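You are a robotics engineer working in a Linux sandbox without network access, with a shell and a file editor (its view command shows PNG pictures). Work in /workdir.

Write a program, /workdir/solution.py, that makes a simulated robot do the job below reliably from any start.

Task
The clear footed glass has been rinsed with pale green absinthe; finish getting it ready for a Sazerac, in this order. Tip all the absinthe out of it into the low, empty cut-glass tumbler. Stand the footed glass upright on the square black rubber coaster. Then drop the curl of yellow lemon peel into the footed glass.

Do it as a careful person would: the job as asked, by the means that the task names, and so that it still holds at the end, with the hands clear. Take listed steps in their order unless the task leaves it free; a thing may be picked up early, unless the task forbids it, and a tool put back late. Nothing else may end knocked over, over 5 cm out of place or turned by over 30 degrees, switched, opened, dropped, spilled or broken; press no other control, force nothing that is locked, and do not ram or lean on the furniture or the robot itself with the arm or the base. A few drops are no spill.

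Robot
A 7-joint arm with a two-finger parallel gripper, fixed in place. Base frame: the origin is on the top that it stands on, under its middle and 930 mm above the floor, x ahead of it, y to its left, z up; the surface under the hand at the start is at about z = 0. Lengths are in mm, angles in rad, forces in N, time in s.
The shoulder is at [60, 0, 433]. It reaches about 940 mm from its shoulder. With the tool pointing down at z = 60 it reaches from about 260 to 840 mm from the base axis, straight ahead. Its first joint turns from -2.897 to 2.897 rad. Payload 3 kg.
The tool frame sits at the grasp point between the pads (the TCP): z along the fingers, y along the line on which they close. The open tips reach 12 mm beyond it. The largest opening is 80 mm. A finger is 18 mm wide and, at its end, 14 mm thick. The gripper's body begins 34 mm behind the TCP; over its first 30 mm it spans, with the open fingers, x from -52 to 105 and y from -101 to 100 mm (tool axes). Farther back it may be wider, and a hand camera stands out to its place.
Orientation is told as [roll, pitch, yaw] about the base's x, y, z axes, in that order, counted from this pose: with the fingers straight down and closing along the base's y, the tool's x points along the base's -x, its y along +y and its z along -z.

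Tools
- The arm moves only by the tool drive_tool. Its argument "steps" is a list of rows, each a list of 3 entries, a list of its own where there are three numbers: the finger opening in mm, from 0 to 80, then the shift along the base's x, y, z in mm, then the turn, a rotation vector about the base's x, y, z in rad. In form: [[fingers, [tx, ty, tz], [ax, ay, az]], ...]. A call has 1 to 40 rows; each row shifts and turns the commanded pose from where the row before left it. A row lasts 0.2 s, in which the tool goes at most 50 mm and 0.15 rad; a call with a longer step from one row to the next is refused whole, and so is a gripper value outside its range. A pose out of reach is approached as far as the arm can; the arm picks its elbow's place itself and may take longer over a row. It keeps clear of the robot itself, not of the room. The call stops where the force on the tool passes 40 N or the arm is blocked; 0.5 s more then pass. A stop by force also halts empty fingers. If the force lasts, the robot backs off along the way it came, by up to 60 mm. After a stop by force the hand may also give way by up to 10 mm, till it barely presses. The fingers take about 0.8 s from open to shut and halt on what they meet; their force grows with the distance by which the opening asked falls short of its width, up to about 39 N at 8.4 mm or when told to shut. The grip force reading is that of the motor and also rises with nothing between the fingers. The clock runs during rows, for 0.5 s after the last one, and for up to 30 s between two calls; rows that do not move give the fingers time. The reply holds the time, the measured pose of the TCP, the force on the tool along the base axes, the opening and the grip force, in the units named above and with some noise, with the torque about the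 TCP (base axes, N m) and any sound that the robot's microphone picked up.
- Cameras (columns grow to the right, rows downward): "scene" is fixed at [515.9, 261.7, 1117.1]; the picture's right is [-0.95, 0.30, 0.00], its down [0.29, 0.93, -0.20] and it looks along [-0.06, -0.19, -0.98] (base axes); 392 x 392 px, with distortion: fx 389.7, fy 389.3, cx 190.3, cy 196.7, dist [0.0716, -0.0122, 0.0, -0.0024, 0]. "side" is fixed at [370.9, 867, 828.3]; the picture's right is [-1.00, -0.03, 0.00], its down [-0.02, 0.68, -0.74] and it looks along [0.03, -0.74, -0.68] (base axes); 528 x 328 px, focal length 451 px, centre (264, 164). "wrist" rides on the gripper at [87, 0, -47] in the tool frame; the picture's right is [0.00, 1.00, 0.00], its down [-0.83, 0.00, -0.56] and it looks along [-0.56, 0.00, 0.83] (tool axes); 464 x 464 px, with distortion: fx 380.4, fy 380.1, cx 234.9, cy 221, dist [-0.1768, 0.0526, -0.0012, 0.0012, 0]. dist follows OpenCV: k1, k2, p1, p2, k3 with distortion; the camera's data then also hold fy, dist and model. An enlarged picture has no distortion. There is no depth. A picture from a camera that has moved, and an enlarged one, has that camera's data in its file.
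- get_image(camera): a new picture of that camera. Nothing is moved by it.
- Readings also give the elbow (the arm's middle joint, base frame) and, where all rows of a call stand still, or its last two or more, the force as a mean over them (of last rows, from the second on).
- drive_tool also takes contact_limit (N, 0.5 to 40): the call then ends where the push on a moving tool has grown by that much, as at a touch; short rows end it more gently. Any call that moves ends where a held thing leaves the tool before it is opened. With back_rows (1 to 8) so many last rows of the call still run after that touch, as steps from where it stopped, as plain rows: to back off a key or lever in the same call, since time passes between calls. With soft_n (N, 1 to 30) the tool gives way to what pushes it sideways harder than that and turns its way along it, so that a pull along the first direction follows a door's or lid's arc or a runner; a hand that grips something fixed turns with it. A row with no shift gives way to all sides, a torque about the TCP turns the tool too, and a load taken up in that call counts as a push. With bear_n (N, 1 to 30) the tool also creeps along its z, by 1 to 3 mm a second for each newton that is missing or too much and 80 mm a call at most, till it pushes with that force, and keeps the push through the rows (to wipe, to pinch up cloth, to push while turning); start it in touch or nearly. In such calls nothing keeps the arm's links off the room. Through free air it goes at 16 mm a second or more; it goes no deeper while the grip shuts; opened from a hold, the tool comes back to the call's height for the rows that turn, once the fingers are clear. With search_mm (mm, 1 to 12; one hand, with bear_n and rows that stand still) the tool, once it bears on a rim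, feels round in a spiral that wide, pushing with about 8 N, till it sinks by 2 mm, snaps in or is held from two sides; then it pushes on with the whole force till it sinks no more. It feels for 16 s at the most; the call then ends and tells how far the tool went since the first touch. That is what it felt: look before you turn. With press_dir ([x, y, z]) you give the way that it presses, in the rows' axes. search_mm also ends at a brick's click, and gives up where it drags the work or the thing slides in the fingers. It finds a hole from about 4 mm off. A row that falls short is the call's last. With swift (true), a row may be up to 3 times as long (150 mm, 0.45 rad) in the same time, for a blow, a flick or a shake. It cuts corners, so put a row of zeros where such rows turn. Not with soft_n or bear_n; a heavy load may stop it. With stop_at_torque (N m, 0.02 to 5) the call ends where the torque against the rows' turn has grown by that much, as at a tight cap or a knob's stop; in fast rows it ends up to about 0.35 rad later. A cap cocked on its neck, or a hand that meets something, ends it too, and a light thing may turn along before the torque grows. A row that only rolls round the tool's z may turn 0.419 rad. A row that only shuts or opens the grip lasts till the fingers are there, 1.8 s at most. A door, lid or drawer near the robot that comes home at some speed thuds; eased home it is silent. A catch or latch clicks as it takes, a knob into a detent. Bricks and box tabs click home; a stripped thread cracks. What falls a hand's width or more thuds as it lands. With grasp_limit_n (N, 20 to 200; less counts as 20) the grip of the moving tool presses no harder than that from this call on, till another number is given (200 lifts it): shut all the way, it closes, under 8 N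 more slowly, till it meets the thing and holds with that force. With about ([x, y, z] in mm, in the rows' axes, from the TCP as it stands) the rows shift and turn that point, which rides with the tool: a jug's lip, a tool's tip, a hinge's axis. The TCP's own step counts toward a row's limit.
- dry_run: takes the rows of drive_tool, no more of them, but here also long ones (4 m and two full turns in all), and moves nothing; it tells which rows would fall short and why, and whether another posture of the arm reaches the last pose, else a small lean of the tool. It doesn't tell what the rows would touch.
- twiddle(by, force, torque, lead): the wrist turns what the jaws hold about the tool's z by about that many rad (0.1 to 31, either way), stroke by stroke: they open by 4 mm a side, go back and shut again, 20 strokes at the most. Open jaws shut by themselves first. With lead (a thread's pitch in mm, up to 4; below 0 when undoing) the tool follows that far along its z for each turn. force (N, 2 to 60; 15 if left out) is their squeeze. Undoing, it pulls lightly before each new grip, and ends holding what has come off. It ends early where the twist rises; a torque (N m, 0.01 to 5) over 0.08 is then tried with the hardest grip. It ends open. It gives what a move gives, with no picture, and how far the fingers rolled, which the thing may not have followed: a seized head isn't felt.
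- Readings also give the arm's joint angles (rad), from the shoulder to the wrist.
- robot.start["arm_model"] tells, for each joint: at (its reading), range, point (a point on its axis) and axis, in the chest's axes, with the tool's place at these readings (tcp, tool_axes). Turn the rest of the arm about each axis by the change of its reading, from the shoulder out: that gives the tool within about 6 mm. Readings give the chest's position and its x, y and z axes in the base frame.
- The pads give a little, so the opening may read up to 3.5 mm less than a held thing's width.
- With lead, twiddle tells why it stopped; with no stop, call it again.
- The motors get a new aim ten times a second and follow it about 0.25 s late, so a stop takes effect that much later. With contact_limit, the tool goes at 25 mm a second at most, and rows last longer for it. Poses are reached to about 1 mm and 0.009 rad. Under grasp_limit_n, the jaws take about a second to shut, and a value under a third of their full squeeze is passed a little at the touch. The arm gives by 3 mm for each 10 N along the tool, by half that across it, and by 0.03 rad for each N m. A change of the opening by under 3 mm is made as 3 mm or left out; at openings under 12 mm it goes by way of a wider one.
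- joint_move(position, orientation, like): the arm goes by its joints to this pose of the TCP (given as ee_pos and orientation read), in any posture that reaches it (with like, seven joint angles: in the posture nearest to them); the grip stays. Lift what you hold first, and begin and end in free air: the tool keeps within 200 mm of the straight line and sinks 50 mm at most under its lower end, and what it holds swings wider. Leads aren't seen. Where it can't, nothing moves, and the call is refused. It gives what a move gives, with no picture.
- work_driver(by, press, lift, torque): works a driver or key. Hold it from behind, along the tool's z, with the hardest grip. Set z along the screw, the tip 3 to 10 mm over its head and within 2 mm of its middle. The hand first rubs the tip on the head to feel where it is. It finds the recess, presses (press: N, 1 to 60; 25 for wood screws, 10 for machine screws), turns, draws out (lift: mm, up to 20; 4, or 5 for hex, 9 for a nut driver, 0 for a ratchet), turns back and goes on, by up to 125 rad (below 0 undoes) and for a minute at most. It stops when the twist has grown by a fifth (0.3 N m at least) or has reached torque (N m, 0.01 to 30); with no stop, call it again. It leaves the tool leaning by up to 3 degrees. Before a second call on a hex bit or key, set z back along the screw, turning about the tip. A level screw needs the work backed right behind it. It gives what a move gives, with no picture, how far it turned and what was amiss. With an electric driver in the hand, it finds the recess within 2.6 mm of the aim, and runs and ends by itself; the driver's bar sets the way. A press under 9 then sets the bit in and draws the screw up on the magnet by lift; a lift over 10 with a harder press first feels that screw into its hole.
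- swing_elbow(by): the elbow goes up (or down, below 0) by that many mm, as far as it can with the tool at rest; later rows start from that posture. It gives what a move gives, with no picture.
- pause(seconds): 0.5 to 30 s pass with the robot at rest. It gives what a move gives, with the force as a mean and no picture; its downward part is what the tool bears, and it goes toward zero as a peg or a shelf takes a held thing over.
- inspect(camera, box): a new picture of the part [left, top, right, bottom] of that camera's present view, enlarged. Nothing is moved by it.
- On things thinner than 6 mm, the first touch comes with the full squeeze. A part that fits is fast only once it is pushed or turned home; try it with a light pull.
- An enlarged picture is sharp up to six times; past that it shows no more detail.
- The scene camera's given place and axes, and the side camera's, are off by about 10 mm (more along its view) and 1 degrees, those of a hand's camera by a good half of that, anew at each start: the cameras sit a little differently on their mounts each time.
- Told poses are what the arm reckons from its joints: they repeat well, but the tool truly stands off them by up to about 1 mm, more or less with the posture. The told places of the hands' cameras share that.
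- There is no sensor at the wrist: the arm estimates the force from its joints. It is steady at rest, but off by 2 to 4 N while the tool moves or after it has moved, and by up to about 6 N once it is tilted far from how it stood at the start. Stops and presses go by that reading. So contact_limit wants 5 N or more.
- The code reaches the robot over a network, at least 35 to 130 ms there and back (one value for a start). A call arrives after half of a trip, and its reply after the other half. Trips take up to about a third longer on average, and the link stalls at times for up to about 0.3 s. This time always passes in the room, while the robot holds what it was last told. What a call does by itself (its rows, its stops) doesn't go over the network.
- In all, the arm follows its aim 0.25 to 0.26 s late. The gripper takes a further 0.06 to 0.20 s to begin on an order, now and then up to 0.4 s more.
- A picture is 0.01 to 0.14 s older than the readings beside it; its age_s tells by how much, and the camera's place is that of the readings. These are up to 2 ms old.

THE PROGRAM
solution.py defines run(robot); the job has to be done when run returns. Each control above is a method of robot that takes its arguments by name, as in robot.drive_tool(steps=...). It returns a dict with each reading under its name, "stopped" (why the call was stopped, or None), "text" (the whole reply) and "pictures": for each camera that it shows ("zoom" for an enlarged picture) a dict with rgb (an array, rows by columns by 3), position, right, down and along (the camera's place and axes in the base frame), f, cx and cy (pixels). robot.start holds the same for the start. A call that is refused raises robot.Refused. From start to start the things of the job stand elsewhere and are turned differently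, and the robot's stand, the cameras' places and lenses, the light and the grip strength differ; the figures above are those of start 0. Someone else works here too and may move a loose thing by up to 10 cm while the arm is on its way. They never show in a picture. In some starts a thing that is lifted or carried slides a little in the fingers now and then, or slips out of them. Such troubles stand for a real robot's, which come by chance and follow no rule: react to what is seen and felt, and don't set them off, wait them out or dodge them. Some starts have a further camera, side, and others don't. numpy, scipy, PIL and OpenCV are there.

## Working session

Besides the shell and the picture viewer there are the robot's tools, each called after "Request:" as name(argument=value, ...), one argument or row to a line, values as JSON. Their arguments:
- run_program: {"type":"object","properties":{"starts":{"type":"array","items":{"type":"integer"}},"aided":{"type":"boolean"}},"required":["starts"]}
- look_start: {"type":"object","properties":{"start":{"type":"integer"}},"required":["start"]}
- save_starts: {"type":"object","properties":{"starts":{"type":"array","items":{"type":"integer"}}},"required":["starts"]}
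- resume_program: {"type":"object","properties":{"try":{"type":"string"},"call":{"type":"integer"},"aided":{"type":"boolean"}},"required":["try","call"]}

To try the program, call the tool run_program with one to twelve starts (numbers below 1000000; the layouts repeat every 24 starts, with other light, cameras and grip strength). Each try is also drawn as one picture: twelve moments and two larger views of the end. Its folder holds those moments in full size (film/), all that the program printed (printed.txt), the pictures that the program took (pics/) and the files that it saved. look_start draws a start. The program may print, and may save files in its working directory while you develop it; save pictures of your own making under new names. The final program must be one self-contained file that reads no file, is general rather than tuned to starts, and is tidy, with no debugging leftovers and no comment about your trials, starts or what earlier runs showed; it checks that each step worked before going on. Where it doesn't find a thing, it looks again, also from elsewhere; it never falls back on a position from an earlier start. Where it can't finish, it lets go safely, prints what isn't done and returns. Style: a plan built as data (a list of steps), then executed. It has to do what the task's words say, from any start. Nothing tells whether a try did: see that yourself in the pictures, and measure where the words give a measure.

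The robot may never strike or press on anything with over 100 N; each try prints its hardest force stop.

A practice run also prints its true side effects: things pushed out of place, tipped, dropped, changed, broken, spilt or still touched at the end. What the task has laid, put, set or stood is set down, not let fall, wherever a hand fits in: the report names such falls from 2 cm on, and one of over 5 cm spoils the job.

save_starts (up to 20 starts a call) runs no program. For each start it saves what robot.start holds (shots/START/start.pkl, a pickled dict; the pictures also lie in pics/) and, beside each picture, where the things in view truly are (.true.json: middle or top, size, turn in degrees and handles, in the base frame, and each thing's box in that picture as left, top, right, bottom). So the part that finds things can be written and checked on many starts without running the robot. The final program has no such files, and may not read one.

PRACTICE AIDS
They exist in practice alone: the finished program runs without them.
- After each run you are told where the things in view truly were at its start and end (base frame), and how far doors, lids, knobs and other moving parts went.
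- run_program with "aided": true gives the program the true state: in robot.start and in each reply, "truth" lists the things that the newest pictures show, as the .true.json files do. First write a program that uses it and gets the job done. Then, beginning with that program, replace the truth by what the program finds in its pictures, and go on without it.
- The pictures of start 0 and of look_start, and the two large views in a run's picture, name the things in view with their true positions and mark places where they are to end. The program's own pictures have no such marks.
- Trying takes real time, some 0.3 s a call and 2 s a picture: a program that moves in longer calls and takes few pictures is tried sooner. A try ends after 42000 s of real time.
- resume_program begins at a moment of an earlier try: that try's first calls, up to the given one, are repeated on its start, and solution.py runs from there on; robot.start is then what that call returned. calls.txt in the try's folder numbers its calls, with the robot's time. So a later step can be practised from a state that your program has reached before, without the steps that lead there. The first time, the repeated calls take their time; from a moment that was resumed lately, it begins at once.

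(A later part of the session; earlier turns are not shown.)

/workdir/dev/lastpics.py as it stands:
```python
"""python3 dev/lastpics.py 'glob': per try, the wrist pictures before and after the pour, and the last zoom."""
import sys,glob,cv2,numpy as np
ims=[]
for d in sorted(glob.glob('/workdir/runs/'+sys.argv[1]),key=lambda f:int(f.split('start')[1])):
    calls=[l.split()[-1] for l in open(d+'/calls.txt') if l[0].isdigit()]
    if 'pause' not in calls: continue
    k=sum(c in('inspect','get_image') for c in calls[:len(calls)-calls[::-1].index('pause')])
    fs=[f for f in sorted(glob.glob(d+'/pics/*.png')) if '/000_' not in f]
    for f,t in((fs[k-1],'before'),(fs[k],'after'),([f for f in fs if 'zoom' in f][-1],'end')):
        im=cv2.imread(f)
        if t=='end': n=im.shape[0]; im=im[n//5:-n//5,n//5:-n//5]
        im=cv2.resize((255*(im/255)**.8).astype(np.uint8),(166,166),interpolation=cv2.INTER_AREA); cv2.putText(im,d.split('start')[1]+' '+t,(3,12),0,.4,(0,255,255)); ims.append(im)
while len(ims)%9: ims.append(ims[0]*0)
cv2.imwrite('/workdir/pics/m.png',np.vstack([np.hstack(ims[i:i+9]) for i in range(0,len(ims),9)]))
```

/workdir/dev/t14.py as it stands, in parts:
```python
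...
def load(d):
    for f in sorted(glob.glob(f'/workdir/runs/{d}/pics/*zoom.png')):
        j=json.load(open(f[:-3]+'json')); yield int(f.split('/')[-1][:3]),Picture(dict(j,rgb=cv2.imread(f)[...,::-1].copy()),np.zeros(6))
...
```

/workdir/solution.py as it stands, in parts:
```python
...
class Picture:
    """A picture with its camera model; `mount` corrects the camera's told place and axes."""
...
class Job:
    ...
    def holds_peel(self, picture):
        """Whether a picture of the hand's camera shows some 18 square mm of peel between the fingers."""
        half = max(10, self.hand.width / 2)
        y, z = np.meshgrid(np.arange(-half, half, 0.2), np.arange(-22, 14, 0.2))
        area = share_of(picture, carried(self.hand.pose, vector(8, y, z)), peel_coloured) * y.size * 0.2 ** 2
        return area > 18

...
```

View /workdir/pics/m.png

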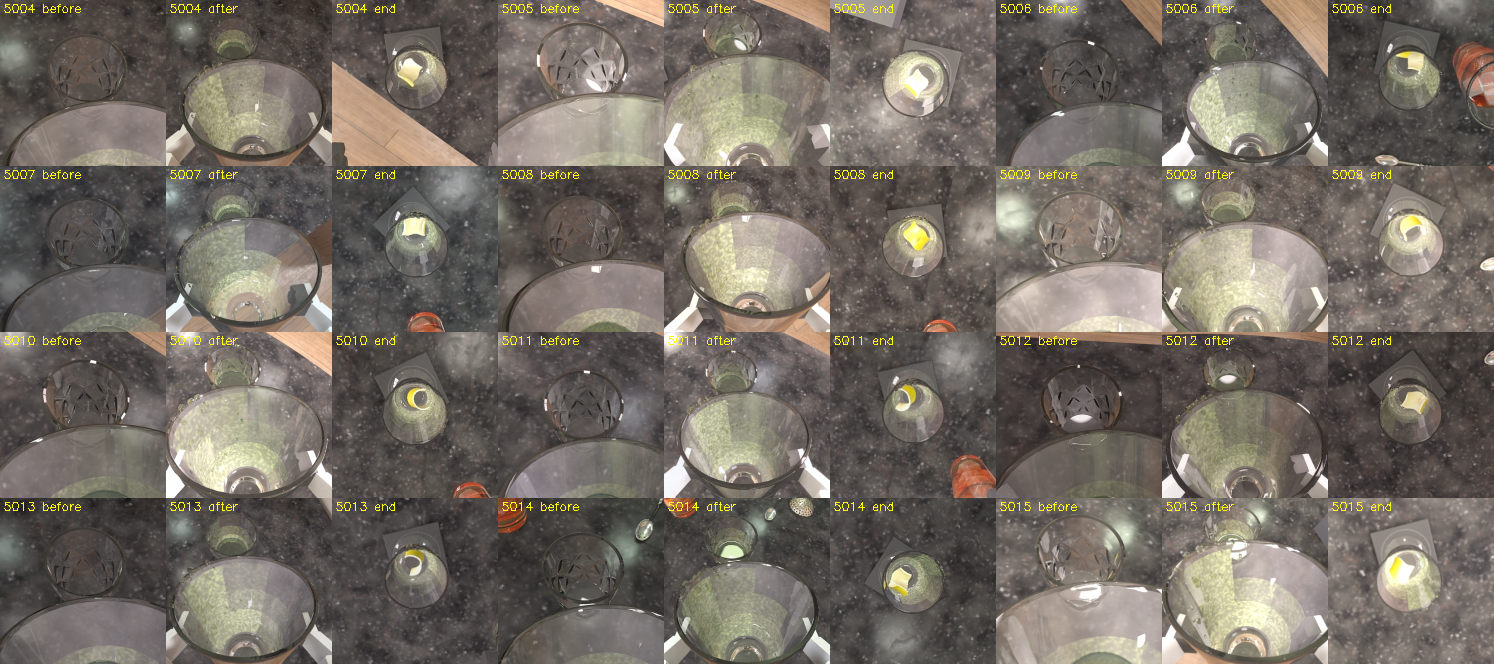

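Request:
run_program(
  starts=[5016,5017,5018,5019,5020,5021,5022,5023,5024,5025,5026,5027],
)

```text
start 5016: the program ran to its end; ended at 166 s after 112 calls; force stops 0; side effects: none; picture: runs/031_start5016/film.png
truly, at the start (base frame, mm): footed glass middle [340.0, 132.0, 58.0], turned -31.0 degrees; cut-glass tumbler middle [753.0, 159.0, 42.0], turned 130.0 degrees; rubber coaster middle [376.0, 313.0, 2.0], turned 25.0 degrees; lemon peel middle [169.0, 200.0, 13.0]; ice cube middle [388.0, 483.0, 105.0], turned 38.0 degrees; ice cube middle [396.0, 464.0, 91.0], turned -65.0 degrees; ice cube middle [406.0, 493.0, 90.0], turned 27.0 degrees; mixing glass middle [387.0, 484.0, 75.0], turned 0.0 degrees
truly, at the end (base frame, mm): footed glass middle [372.0, 314.0, 62.0], turned -47.0 degrees; cut-glass tumbler middle [753.0, 159.0, 42.0], turned 130.0 degrees; rubber coaster middle [376.0, 313.0, 2.0], turned 25.0 degrees; lemon peel middle [365.0, 312.0, 58.0]; ice cube middle [388.0, 483.0, 105.0], turned 38.0 degrees; ice cube middle [396.0, 464.0, 91.0], turned -65.0 degrees; ice cube middle [406.0, 493.0, 90.0], turned 27.0 degrees; mixing glass middle [387.0, 484.0, 75.0], turned 0.0 degrees
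truly, parts that move: gift box lid turns from 0 (shut) to 170 (open) degrees: -0 at the start, -0 to -0 on the way, -0 at the end; top left bar cupboard drawer slides from 0 (shut) to 455 (open) mm: 0 at the start, 0 to 0 on the way, 0 at the end; second left bar cupboard drawer slides from 0 (shut) to 455 (open) mm: 0 at the start, 0 to 0 on the way, 0 at the end; right bar cupboard drawer slides from 0 (shut) to 455 (open) mm: 0 at the start, 0 to 0 on the way, 0 at the end

start 5017: the program ran to its end; ended at 179 s after 125 calls; force stops 0; side effects: none; picture: runs/031_start5017/film.png
truly, at the start (base frame, mm): footed glass middle [393.0, 306.0, 58.0], turned -121.0 degrees; cut-glass tumbler middle [125.0, 388.0, 42.0], turned 69.0 degrees; rubber coaster middle [508.0, 148.0, 2.0], turned -138.0 degrees; lemon peel middle [446.0, 375.0, 13.0]; ice cube middle [429.0, 83.0, 105.0], turned -97.0 degrees; ice cube middle [409.0, 91.0, 91.0], turned 160.0 degrees; ice cube middle [422.0, 63.0, 90.0], turned -108.0 degrees; mixing glass middle [430.0, 84.0, 75.0], turned -135.0 degrees; soda bottle cap middle [799.0, 427.0, 270.0], turned -135.0 degrees
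truly, at the end (base frame, mm): footed glass middle [512.0, 151.0, 62.0], turned -175.0 degrees; cut-glass tumbler middle [125.0, 388.0, 42.0], turned 69.0 degrees; rubber coaster middle [508.0, 148.0, 2.0], turned -138.0 degrees; lemon peel middle [500.0, 148.0, 58.0]; ice cube middle [429.0, 83.0, 105.0], turned -97.0 degrees; ice cube middle [409.0, 91.0, 91.0], turned 160.0 degrees; ice cube middle [422.0, 63.0, 90.0], turned -108.0 degrees; mixing glass middle [430.0, 84.0, 75.0], turned -135.0 degrees
truly, parts that move: atomiser button slides from 0 (shut) to 4 (open) mm: -0 at the start, -0 to -0 on the way, -0 at the end

start 5018: the program ran to its end; ended at 178 s after 119 calls; force stops 0; side effects: none; picture: runs/031_start5018/film.png
truly, at the start (base frame, mm): footed glass middle [79.0, 664.0, 58.0], turned 90.0 degrees; cut-glass tumbler middle [200.0, 266.0, 42.0], turned -28.0 degrees; rubber coaster middle [519.0, 653.0, 2.0], turned 91.0 degrees; lemon peel middle [200.0, 731.0, 13.0]; ice cube middle [461.0, 504.0, 91.0], turned -155.0 degrees; ice cube middle [480.0, 512.0, 105.0], turned -52.0 degrees; ice cube middle [490.0, 493.0, 90.0], turned -63.0 degrees
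truly, at the end (base frame, mm): footed glass middle [515.0, 651.0, 62.0], turned -43.0 degrees; cut-glass tumbler middle [200.0, 266.0, 42.0], turned -28.0 degrees; rubber coaster middle [519.0, 653.0, 2.0], turned 91.0 degrees; lemon peel middle [526.0, 655.0, 53.0]; ice cube middle [480.0, 512.0, 105.0], turned -52.0 degrees; ice cube middle [461.0, 504.0, 91.0], turned -155.0 degrees; ice cube middle [490.0, 493.0, 90.0], turned -63.0 degrees; mixing glass middle [481.0, 513.0, 75.0], turned -90.0 degrees; bar spoon middle [468.0, 314.0, 8.0], turned 174.0 degrees
truly, parts that move: gift box lid turns from 0 (shut) to 170 (open) degrees: -0 at the start, -0 to -0 on the way, -0 at the end; atomiser button slides from 0 (shut) to 4 (open) mm: -0 at the start, -0 to -0 on the way, -0 at the end

start 5019: the program ran to its end; ended at 253 s after 146 calls; force stops 0; side effects: none; picture: runs/031_start5019/film.png
truly, at the start (base frame, mm): footed glass middle [387.0, 544.0, 58.0], turned 19.0 degrees; cut-glass tumbler middle [172.0, 353.0, 42.0], turned -142.0 degrees; rubber coaster middle [283.0, 487.0, 2.0], turned 50.0 degrees; lemon peel middle [517.0, 446.0, 13.0]; ice cube middle [447.0, 207.0, 105.0], turned -97.0 degrees; ice cube middle [441.0, 187.0, 90.0], turned -108.0 degrees; ice cube middle [428.0, 214.0, 91.0], turned 160.0 degrees; mixing glass middle [448.0, 207.0, 75.0], turned -135.0 degrees
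truly, at the end (base frame, mm): footed glass middle [283.0, 487.0, 62.0], turned 41.0 degrees; cut-glass tumbler middle [172.0, 353.0, 42.0], turned -142.0 degrees; rubber coaster middle [283.0, 487.0, 2.0], turned 50.0 degrees; lemon peel middle [279.0, 484.0, 53.0]; ice cube middle [428.0, 214.0, 91.0], turned 160.0 degrees; ice cube middle [447.0, 207.0, 105.0], turned -97.0 degrees; ice cube middle [441.0, 187.0, 90.0], turned -108.0 degrees; mixing glass middle [448.0, 207.0, 75.0], turned -135.0 degrees
truly, parts that move: atomiser button slides from 0 (shut) to 4 (open) mm: -0 at the start, -0 to -0 on the way, -0 at the end
Setback in the step 'tip the absinthe into the tumbler': the footed glass has slid in the fingers.
Setback in the step 'tip the absinthe into the tumbler': the footed glass has slid in the fingers.

start 5020: the program ran to its end; ended at 172 s after 110 calls; force stops 0; side effects: none; picture: runs/031_start5020/film.png
truly, at the start (base frame, mm): footed glass middle [117.0, 736.0, 58.0], turned 112.0 degrees; cut-glass tumbler middle [-63.0, 274.0, 42.0], turned 52.0 degrees; rubber coaster middle [51.0, 564.0, 2.0], turned -68.0 degrees; lemon peel middle [200.0, 731.0, 13.0]
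truly, at the end (base frame, mm): footed glass middle [47.0, 568.0, 62.0], turned -179.0 degrees; cut-glass tumbler middle [-63.0, 274.0, 42.0], turned 52.0 degrees; rubber coaster middle [51.0, 564.0, 2.0], turned -68.0 degrees; lemon peel middle [43.0, 575.0, 57.0]; ice cube middle [357.0, 504.0, 91.0], turned -155.0 degrees; ice cube middle [376.0, 512.0, 105.0], turned -52.0 degrees
truly, parts that move: atomiser button slides from 0 (shut) to 4 (open) mm: -0 at the start, -0 to -0 on the way, -0 at the end

start 5021: the program ran to its end; ended at 209 s after 126 calls; force stops 0; side effects: none; picture: runs/031_start5021/film.png
truly, at the start (base frame, mm): footed glass middle [445.0, -577.0, 58.0], turned -60.0 degrees; cut-glass tumbler middle [123.0, -282.0, 42.0], turned 44.0 degrees; rubber coaster middle [274.0, -450.0, 2.0], turned 17.0 degrees; lemon peel middle [374.0, -658.0, 13.0]
truly, at the end (base frame, mm): footed glass middle [271.0, -455.0, 62.0], turned -106.0 degrees; cut-glass tumbler middle [123.0, -282.0, 42.0], turned 44.0 degrees; rubber coaster middle [274.0, -450.0, 2.0], turned 17.0 degrees; lemon peel middle [275.0, -447.0, 57.0]; ice cube middle [165.0, -547.0, 91.0], turned 70.0 degrees; ice cube middle [157.0, -567.0, 105.0], turned 173.0 degrees; ice cube middle [137.0, -560.0, 90.0], turned 162.0 degrees; mixing glass middle [157.0, -568.0, 75.0], turned 135.0 degrees
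truly, parts that move: second left bar cupboard drawer slides from 0 (shut) to 455 (open) mm: 0 at the start, 0 to 0 on the way, 0 at the end; atomiser button slides from 0 (shut) to 4 (open) mm: -0 at the start, -0 to -0 on the way, -0 at the end; gift box lid turns from 0 (shut) to 170 (open) degrees: -0 at the start, -0 to -0 on the way, -0 at the end
Setback in the step 'tip the absinthe into the tumbler': the footed glass has slid in the fingers.

start 5022: the program ran to its end; ended at 160 s after 105 calls; force stops 0; side effects: none; picture: runs/031_start5022/film.png
truly, at the start (base frame, mm): footed glass middle [287.0, -112.0, 58.0], turned -101.0 degrees; cut-glass tumbler middle [524.0, -211.0, 42.0], turned -16.0 degrees; rubber coaster middle [562.0, -40.0, 2.0], turned -144.0 degrees; lemon peel middle [261.0, 22.0, 13.0]; ice cube middle [610.0, 62.0, 105.0], turned -7.0 degrees; ice cube middle [630.0, 56.0, 90.0], turned -18.0 degrees; mixing glass middle [610.0, 63.0, 75.0], turned -45.0 degrees
truly, at the end (base frame, mm): footed glass middle [563.0, -40.0, 62.0], turned -2.0 degrees; cut-glass tumbler middle [524.0, -211.0, 42.0], turned -16.0 degrees; rubber coaster middle [562.0, -40.0, 2.0], turned -144.0 degrees; lemon peel middle [564.0, -36.0, 57.0]; ice cube middle [610.0, 62.0, 105.0], turned -7.0 degrees; ice cube middle [603.0, 42.0, 91.0], turned -110.0 degrees; ice cube middle [630.0, 56.0, 90.0], turned -18.0 degrees; mixing glass middle [610.0, 63.0, 75.0], turned -45.0 degrees; bar spoon middle [745.0, -83.0, 8.0], turned -140.0 degrees
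truly, parts that move: atomiser button slides from 0 (shut) to 4 (open) mm: -0 at the start, -0 to -0 on the way, -0 at the end; right bar cupboard drawer slides from 0 (shut) to 455 (open) mm: 0 at the start, 0 to 0 on the way, 0 at the end; gift box lid turns from 0 (shut) to 170 (open) degrees: -0 at the start, -0 to -0 on the way, -0 at the end

start 5023: the program ran to its end; ended at 173 s after 110 calls; force stops 0; side effects: none; picture: runs/031_start5023/film.png
truly, at the start (base frame, mm): footed glass middle [261.0, 309.0, 58.0], turned 22.0 degrees; cut-glass tumbler middle [638.0, 37.0, 42.0], turned 174.0 degrees; rubber coaster middle [425.0, 257.0, 2.0], turned -163.0 degrees; lemon peel middle [169.0, 200.0, 13.0]; ice cube middle [432.0, 430.0, 105.0], turned 38.0 degrees; ice cube middle [440.0, 411.0, 91.0], turned -65.0 degrees; ice cube middle [450.0, 440.0, 90.0], turned 27.0 degrees; mixing glass middle [431.0, 431.0, 75.0], turned 0.0 degrees
truly, at the end (base frame, mm): footed glass middle [423.0, 259.0, 62.0], turned -5.0 degrees; cut-glass tumbler middle [638.0, 37.0, 42.0], turned 174.0 degrees; rubber coaster middle [425.0, 257.0, 2.0], turned -163.0 degrees; lemon peel middle [425.0, 246.0, 54.0]; ice cube middle [432.0, 430.0, 105.0], turned 38.0 degrees; ice cube middle [440.0, 411.0, 91.0], turned -65.0 degrees; ice cube middle [450.0, 440.0, 90.0], turned 27.0 degrees; mixing glass middle [431.0, 431.0, 75.0], turned 0.0 degrees
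truly, parts that move: atomiser button slides from 0 (shut) to 4 (open) mm: -0 at the start, -0 to -0 on the way, -0 at the end; top left bar cupboard drawer slides from 0 (shut) to 455 (open) mm: 0 at the start, 0 to 0 on the way, 0 at the end; second left bar cupboard drawer slides from 0 (shut) to 455 (open) mm: 0 at the start, 0 to 0 on the way, 0 at the end

start 5024: the program ran to its end; ended at 163 s after 110 calls; force stops 0; side effects: none; picture: runs/031_start5024/film.png
truly, at the start (base frame, mm): footed glass middle [489.0, 460.0, 58.0], turned 149.0 degrees; cut-glass tumbler middle [318.0, 167.0, 42.0], turned -158.0 degrees; rubber coaster middle [291.0, -17.0, 2.0], turned -153.0 degrees; lemon peel middle [658.0, 375.0, 13.0]; ice cube middle [594.0, 13.0, 91.0], turned 160.0 degrees; ice cube middle [614.0, 6.0, 105.0], turned -97.0 degrees
truly, at the end (base frame, mm): footed glass middle [291.0, -16.0, 62.0], turned -18.0 degrees; cut-glass tumbler middle [318.0, 167.0, 42.0], turned -158.0 degrees; rubber coaster middle [291.0, -17.0, 2.0], turned -153.0 degrees; lemon peel middle [285.0, -18.0, 57.0]; ice cube middle [594.0, 13.0, 91.0], turned 160.0 degrees; ice cube middle [614.0, 6.0, 105.0], turned -97.0 degrees; ice cube middle [608.0, -14.0, 90.0], turned -108.0 degrees; gift box lid middle [347.0, -279.0, 123.0], turned to -0.0 degrees (shut 0.0, open 170.0); mixing glass middle [615.0, 6.0, 75.0], turned -135.0 degrees; hip flask cap middle [268.0, -258.0, 92.0], turned -147.0 degrees; julep strainer middle [520.0, -158.0, 11.0], turned -139.0 degrees; bar spoon middle [553.0, -108.0, 8.0], turned 130.0 degrees; playing card box middle [397.0, -270.0, 46.0], turned -94.0 degrees; cream gift box middle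 [347.0, -281.0, 61.0], turned -94.0 degrees; round hip flask middle [268.0, -258.0, 48.0], turned -147.0 degrees; green bottle cap middle [222.0, -304.0, 93.0], turned -135.0 degrees
truly, parts that move: gift box lid turns from 0 (shut) to 170 (open) degrees: -0 at the start, -0 to -0 on the way, -0 at the end; second left bar cupboard drawer slides from 0 (shut) to 455 (open) mm: 0 at the start, 0 to 0 on the way, 0 at the end; right bar cupboard drawer slides from 0 (shut) to 455 (open) mm: 0 at the start, 0 to 0 on the way, 0 at the end

start 5025: the program ran to its end; ended at 168 s after 114 calls; force stops 0; side effects: none; picture: runs/031_start5025/film.png
truly, at the start (base frame, mm): footed glass middle [452.0, 286.0, 58.0], turned -103.0 degrees; cut-glass tumbler middle [116.0, 420.0, 42.0], turned 99.0 degrees; rubber coaster middle [284.0, 504.0, 2.0], turned 61.0 degrees; lemon peel middle [375.0, 49.0, 13.0]; ice cube middle [192.0, 175.0, 105.0], turned 173.0 degrees; ice cube middle [200.0, 195.0, 91.0], turned 70.0 degrees; ice cube middle [172.0, 181.0, 90.0], turned 162.0 degrees; mixing glass middle [192.0, 174.0, 75.0], turned 135.0 degrees
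truly, at the end (base frame, mm): footed glass middle [285.0, 503.0, 62.0], turned -75.0 degrees; cut-glass tumbler middle [116.0, 420.0, 42.0], turned 99.0 degrees; rubber coaster middle [284.0, 504.0, 2.0], turned 61.0 degrees; lemon peel middle [292.0, 505.0, 57.0]; ice cube middle [200.0, 195.0, 91.0], turned 70.0 degrees; ice cube middle [192.0, 175.0, 105.0], turned 173.0 degrees; ice cube middle [172.0, 181.0, 90.0], turned 162.0 degrees; mixing glass middle [192.0, 174.0, 75.0], turned 135.0 degrees
truly, parts that move: atomiser button slides from 0 (shut) to 4 (open) mm: -0 at the start, -0 to -0 on the way, -0 at the end; gift box lid turns from 0 (shut) to 170 (open) degrees: -0 at the start, -0 to -0 on the way, -0 at the end; right bar cupboard drawer slides from 0 (shut) to 455 (open) mm: 0 at the start, 0 to 0 on the way, 0 at the end

start 5026: the program ran to its end; ended at 167 s after 110 calls; force stops 0; side effects: none; picture: runs/031_start5026/film.png
truly, at the start (base frame, mm): footed glass middle [260.0, -372.0, 58.0], turned -50.0 degrees; cut-glass tumbler middle [449.0, -186.0, 42.0], turned 141.0 degrees; rubber coaster middle [324.0, -211.0, 2.0], turned -158.0 degrees; lemon peel middle [191.0, 22.0, 13.0]; ice cube middle [456.0, -22.0, 105.0], turned -7.0 degrees; ice cube middle [448.0, -41.0, 91.0], turned -110.0 degrees; ice cube middle [476.0, -28.0, 90.0], turned -18.0 degrees; mixing glass middle [456.0, -20.0, 75.0], turned -45.0 degrees
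truly, at the end (base frame, mm): footed glass middle [323.0, -212.0, 62.0], turned 27.0 degrees; cut-glass tumbler middle [449.0, -186.0, 42.0], turned 141.0 degrees; rubber coaster middle [324.0, -211.0, 2.0], turned -158.0 degrees; lemon peel middle [331.0, -201.0, 55.0]; ice cube middle [448.0, -41.0, 91.0], turned -110.0 degrees; ice cube middle [456.0, -22.0, 105.0], turned -7.0 degrees; ice cube middle [476.0, -28.0, 90.0], turned -18.0 degrees; mixing glass middle [456.0, -20.0, 75.0], turned -45.0 degrees
truly, parts that move: gift box lid turns from 0 (shut) to 170 (open) degrees: -0 at the start, -0 to -0 on the way, -0 at the end

start 5027: the program ran to its end; ended at 184 s after 138 calls; force stops 0; side effects: none; picture: runs/031_start5027/film.png
truly, at the start (base frame, mm): footed glass middle [305.0, -359.0, 58.0], turned 85.0 degrees; cut-glass tumbler middle [652.0, -352.0, 42.0], turned 118.0 degrees; rubber coaster middle [339.0, -144.0, 2.0], turned -78.0 degrees; lemon peel middle [191.0, 22.0, 13.0]
truly, at the end (base frame, mm): footed glass middle [341.0, -149.0, 62.0], turned 111.0 degrees; cut-glass tumbler middle [652.0, -352.0, 42.0], turned 118.0 degrees; rubber coaster middle [339.0, -144.0, 2.0], turned -78.0 degrees; lemon peel middle [348.0, -150.0, 57.0]; ice cube middle [530.0, -20.0, 91.0], turned -110.0 degrees; ice cube middle [538.0, 0.0, 105.0], turned -7.0 degrees; ice cube middle [558.0, -7.0, 90.0], turned -18.0 degrees; mixing glass middle [538.0, 1.0, 75.0], turned -45.0 degrees
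truly, parts that move: gift box lid turns from 0 (shut) to 170 (open) degrees: -0 at the start, -0 to -0 on the way, -0 at the end
```

```bash
cd /workdir; python3 dev/lastpics.py '031*'; cmp solution.py dev/final_v4.py && cmp solution.py runs/031_start5027/solution.py && echo same; grep -n "open(\|truth\|pickle\|DEBUG\|print(\|sys\.\|start [0-9]\|run [0-9]" solution.py; python3 - <<'E'
import ast,re
s=open('/workdir/solution.py').read(); t=ast.parse(s)
names=[n.name for n in ast.walk(t) if isinstance(n,(ast.FunctionDef,ast.ClassDef))]+[x.id for n in t.body if isinstance(n,ast.Assign) for y in n.targets for x in ast.walk(y) if isinstance(x,ast.Name)]+[a.asname or a.name for n in t.body if isinstance(n,(ast.Import,ast.ImportFrom)) for a in n.names]
print('unused:',[n for n in names if len(re.findall(r'\b'+n+r'\b',s))<2]); print('longest line',max(map(len,s.split('\n'))))
E
grep -n "#" solution.py | cut -c1-170; grep -h "Setback\|Not done" runs/03[01]_*/printed.txt | sort | uniq -c
```

```text
same
1525:            print(f"Setback in the step '{step.what}': {setback}.")
1534:        print("Not done:", "; ".join(step.what for step in dict.fromkeys(PLAN) if step not in job.done))
unused: []
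longest line 137
13:# ---------------------------------------------------------------- the things and their pictures
15:# The ring by which a thing is found (its height, its radii, the votes it needs) and the cylinder that holds the thing.
412:# ---------------------------------------------------------------- poses (4 x 4 matrices, in any batch shape)
486:# ---------------------------------------------------------------- the robot's shape
493:STAND_COLUMNS = [(-165, 168, 30, 1500), (0, 0, 125, 100), (60, 0, 85, 500), (-20, 0, 90, 240)]  # x, y, radius, top
495:# Spheres (x, y, z, radius) of the links after joints 3, 5, 6 and 7, from the shoulder, with all joints at zero.
503:# Spheres of the gripper's body and of the camera with its stalk, in the tool frame.
573:# ---------------------------------------------------------------- the room
634:# ---------------------------------------------------------------- paths
637:GLASS_PROFILE = [(0, 34), (52, 31), (85, 35), (GLASS_HEIGHT, GLASS.radius)]  # height, radius
638:BOWL_WIDTHS = [(22, 24), (30, 40), (40, 53), (50, 59.5), (76, 67.3), (GLASS_HEIGHT, 75.8)]  # height, width
642:# Tilt of the glass, how far forward of sideways it tilts, how far its lip is short of the tumbler's middle, and the lip's height.
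647:PEEK = 4  # at this row no liquid leaves yet, and the hand's camera sees the tumbler over the rim
649:PEEL_GRIPS = (12.0, 8.0, 5.0)  # a pinch that didn't hold is followed by a closer one
650:PEEL_STRIPS = (20.0, 14.0, 24.0)  # a peel that clings to one finger comes off at a nudge from the other
654:SLACKS = (0, 8, 16)  # by how much the padded shapes may overlap things, where there is no roomier way
656:# A leg is a path of tool poses, the spheres that ride with the tool on it, and the things that these may touch.
658:# A stage offers ways, one in each row, with a handicap each; `legs` makes the legs for start poses and ways.
823:        self.shunned = []  # postures in which the arm has met something
935:# ---------------------------------------------------------------- moving and looking
938:# Spheres that cover the footed glass in a picture, from the middle of its foot.
971:        self.grip = None  # the tool as seen from the footed glass, while it is held
1120:# ---------------------------------------------------------------- the job
1125:LEASH = 300.0  # there may be walls, so a searching arm swings no further than this from the middle of the scene
1132:        self.middle = scene.on_level(scene.centre, 0)[:2]  # where the scene camera looks
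1136:        self.places = self.room.places  # where the things stand; a thing in the hand has no place
1138:        self.lost = set()  # things that aren't at their places any more
1139:        self.done = set()  # steps whose checks have passed
1141:        self.home = None  # where the thing in the hand was taken from
1142:        self.first_width = 0.0  # the fingers' opening when they took the glass
1145:        self.way = None  # how the glass is to be tipped
1146:        self.landed = False  # whether the peel has been seen to land in the glass
1148:    # -------- finding things
1263:    # -------- the glass
1410:    # -------- the peel
1473:    # -------- setbacks
1503:# A step is done by its actions, unless it has been done before; then its check has to pass.
      5 Setback in the step 'tip the absinthe into the tumbler': the footed glass has slid in the fingers.
```

View /workdir/pics/m.png

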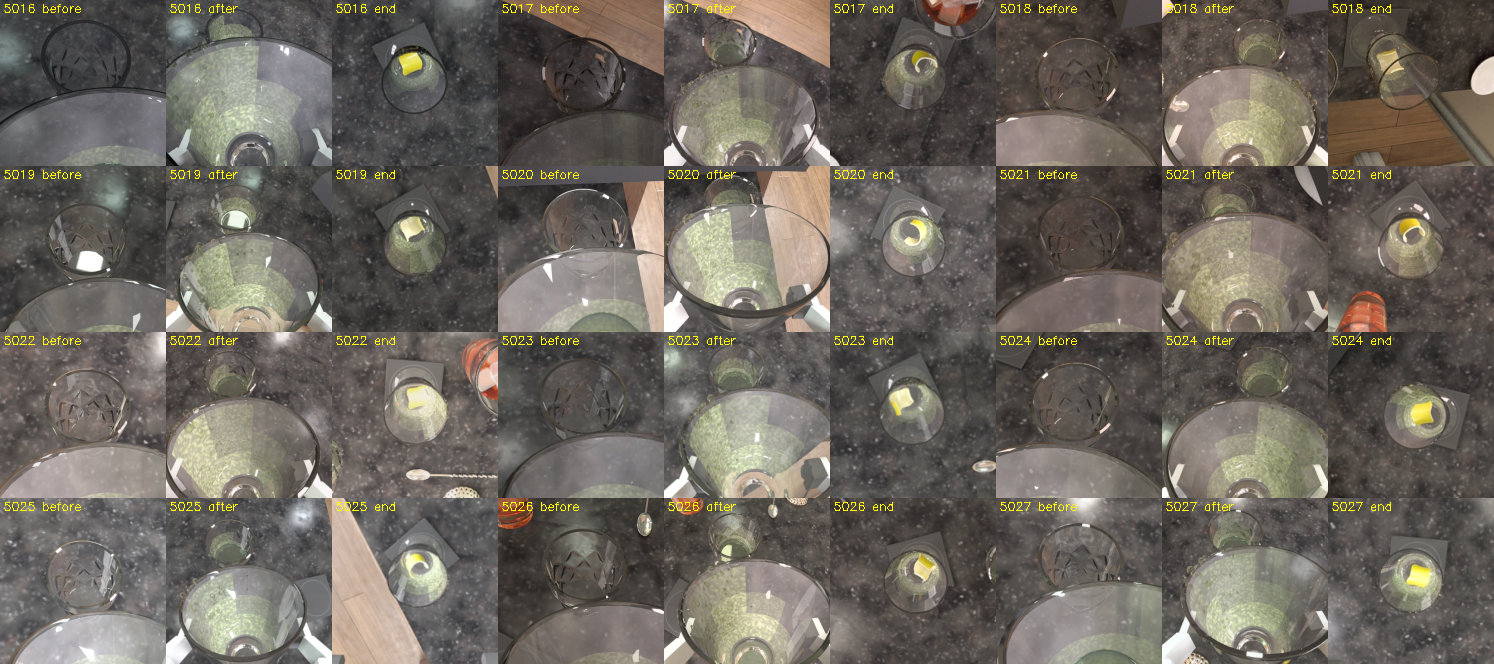

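```bash
cd /workdir && python3 - <<'E'
import glob,json,pickle,cv2,numpy as np
import solution as S
D=pickle.load(open('runs/028_start600010/d.pkl','rb'))
class R: pass
r=R(); r.start=D['calls'][0]; J=S.Job(r)
states=[([322.4,-211.5,138.8],44.1)]*3+[([323.1,-211.1,148.8],44.1),([323.1,-211.2,148.8],20.1),([323.1,-211.2,148.8],60),([323.1,-211.2,148.8],60)]
fs=sorted(glob.glob('runs/024_start600010/pics/*wrist.png'))[-7:]
for f,(p,w) in zip(fs,states):
    d=json.load(open(f[:-4]+'.json')); d['rgb']=cv2.imread(f)[...,::-1].copy()
    J.hand.reading=dict(r.start,ee_pos=p,orientation=[0,.525,-.792],grip_width=w)
    print(f[-13:],w,J.holds_peel(S.Picture(d,D['mounts']['wrist'])))
E
cmp solution.py dev/final_v4.py && echo "final file in place"; rm -rf __pycache__
```

```text
124_wrist.png 44.1 True
126_wrist.png 44.1 True
128_wrist.png 44.1 True
130_wrist.png 44.1 True
133_wrist.png 20.1 True
135_wrist.png 60 False
137_wrist.png 60 False
final file in place
```

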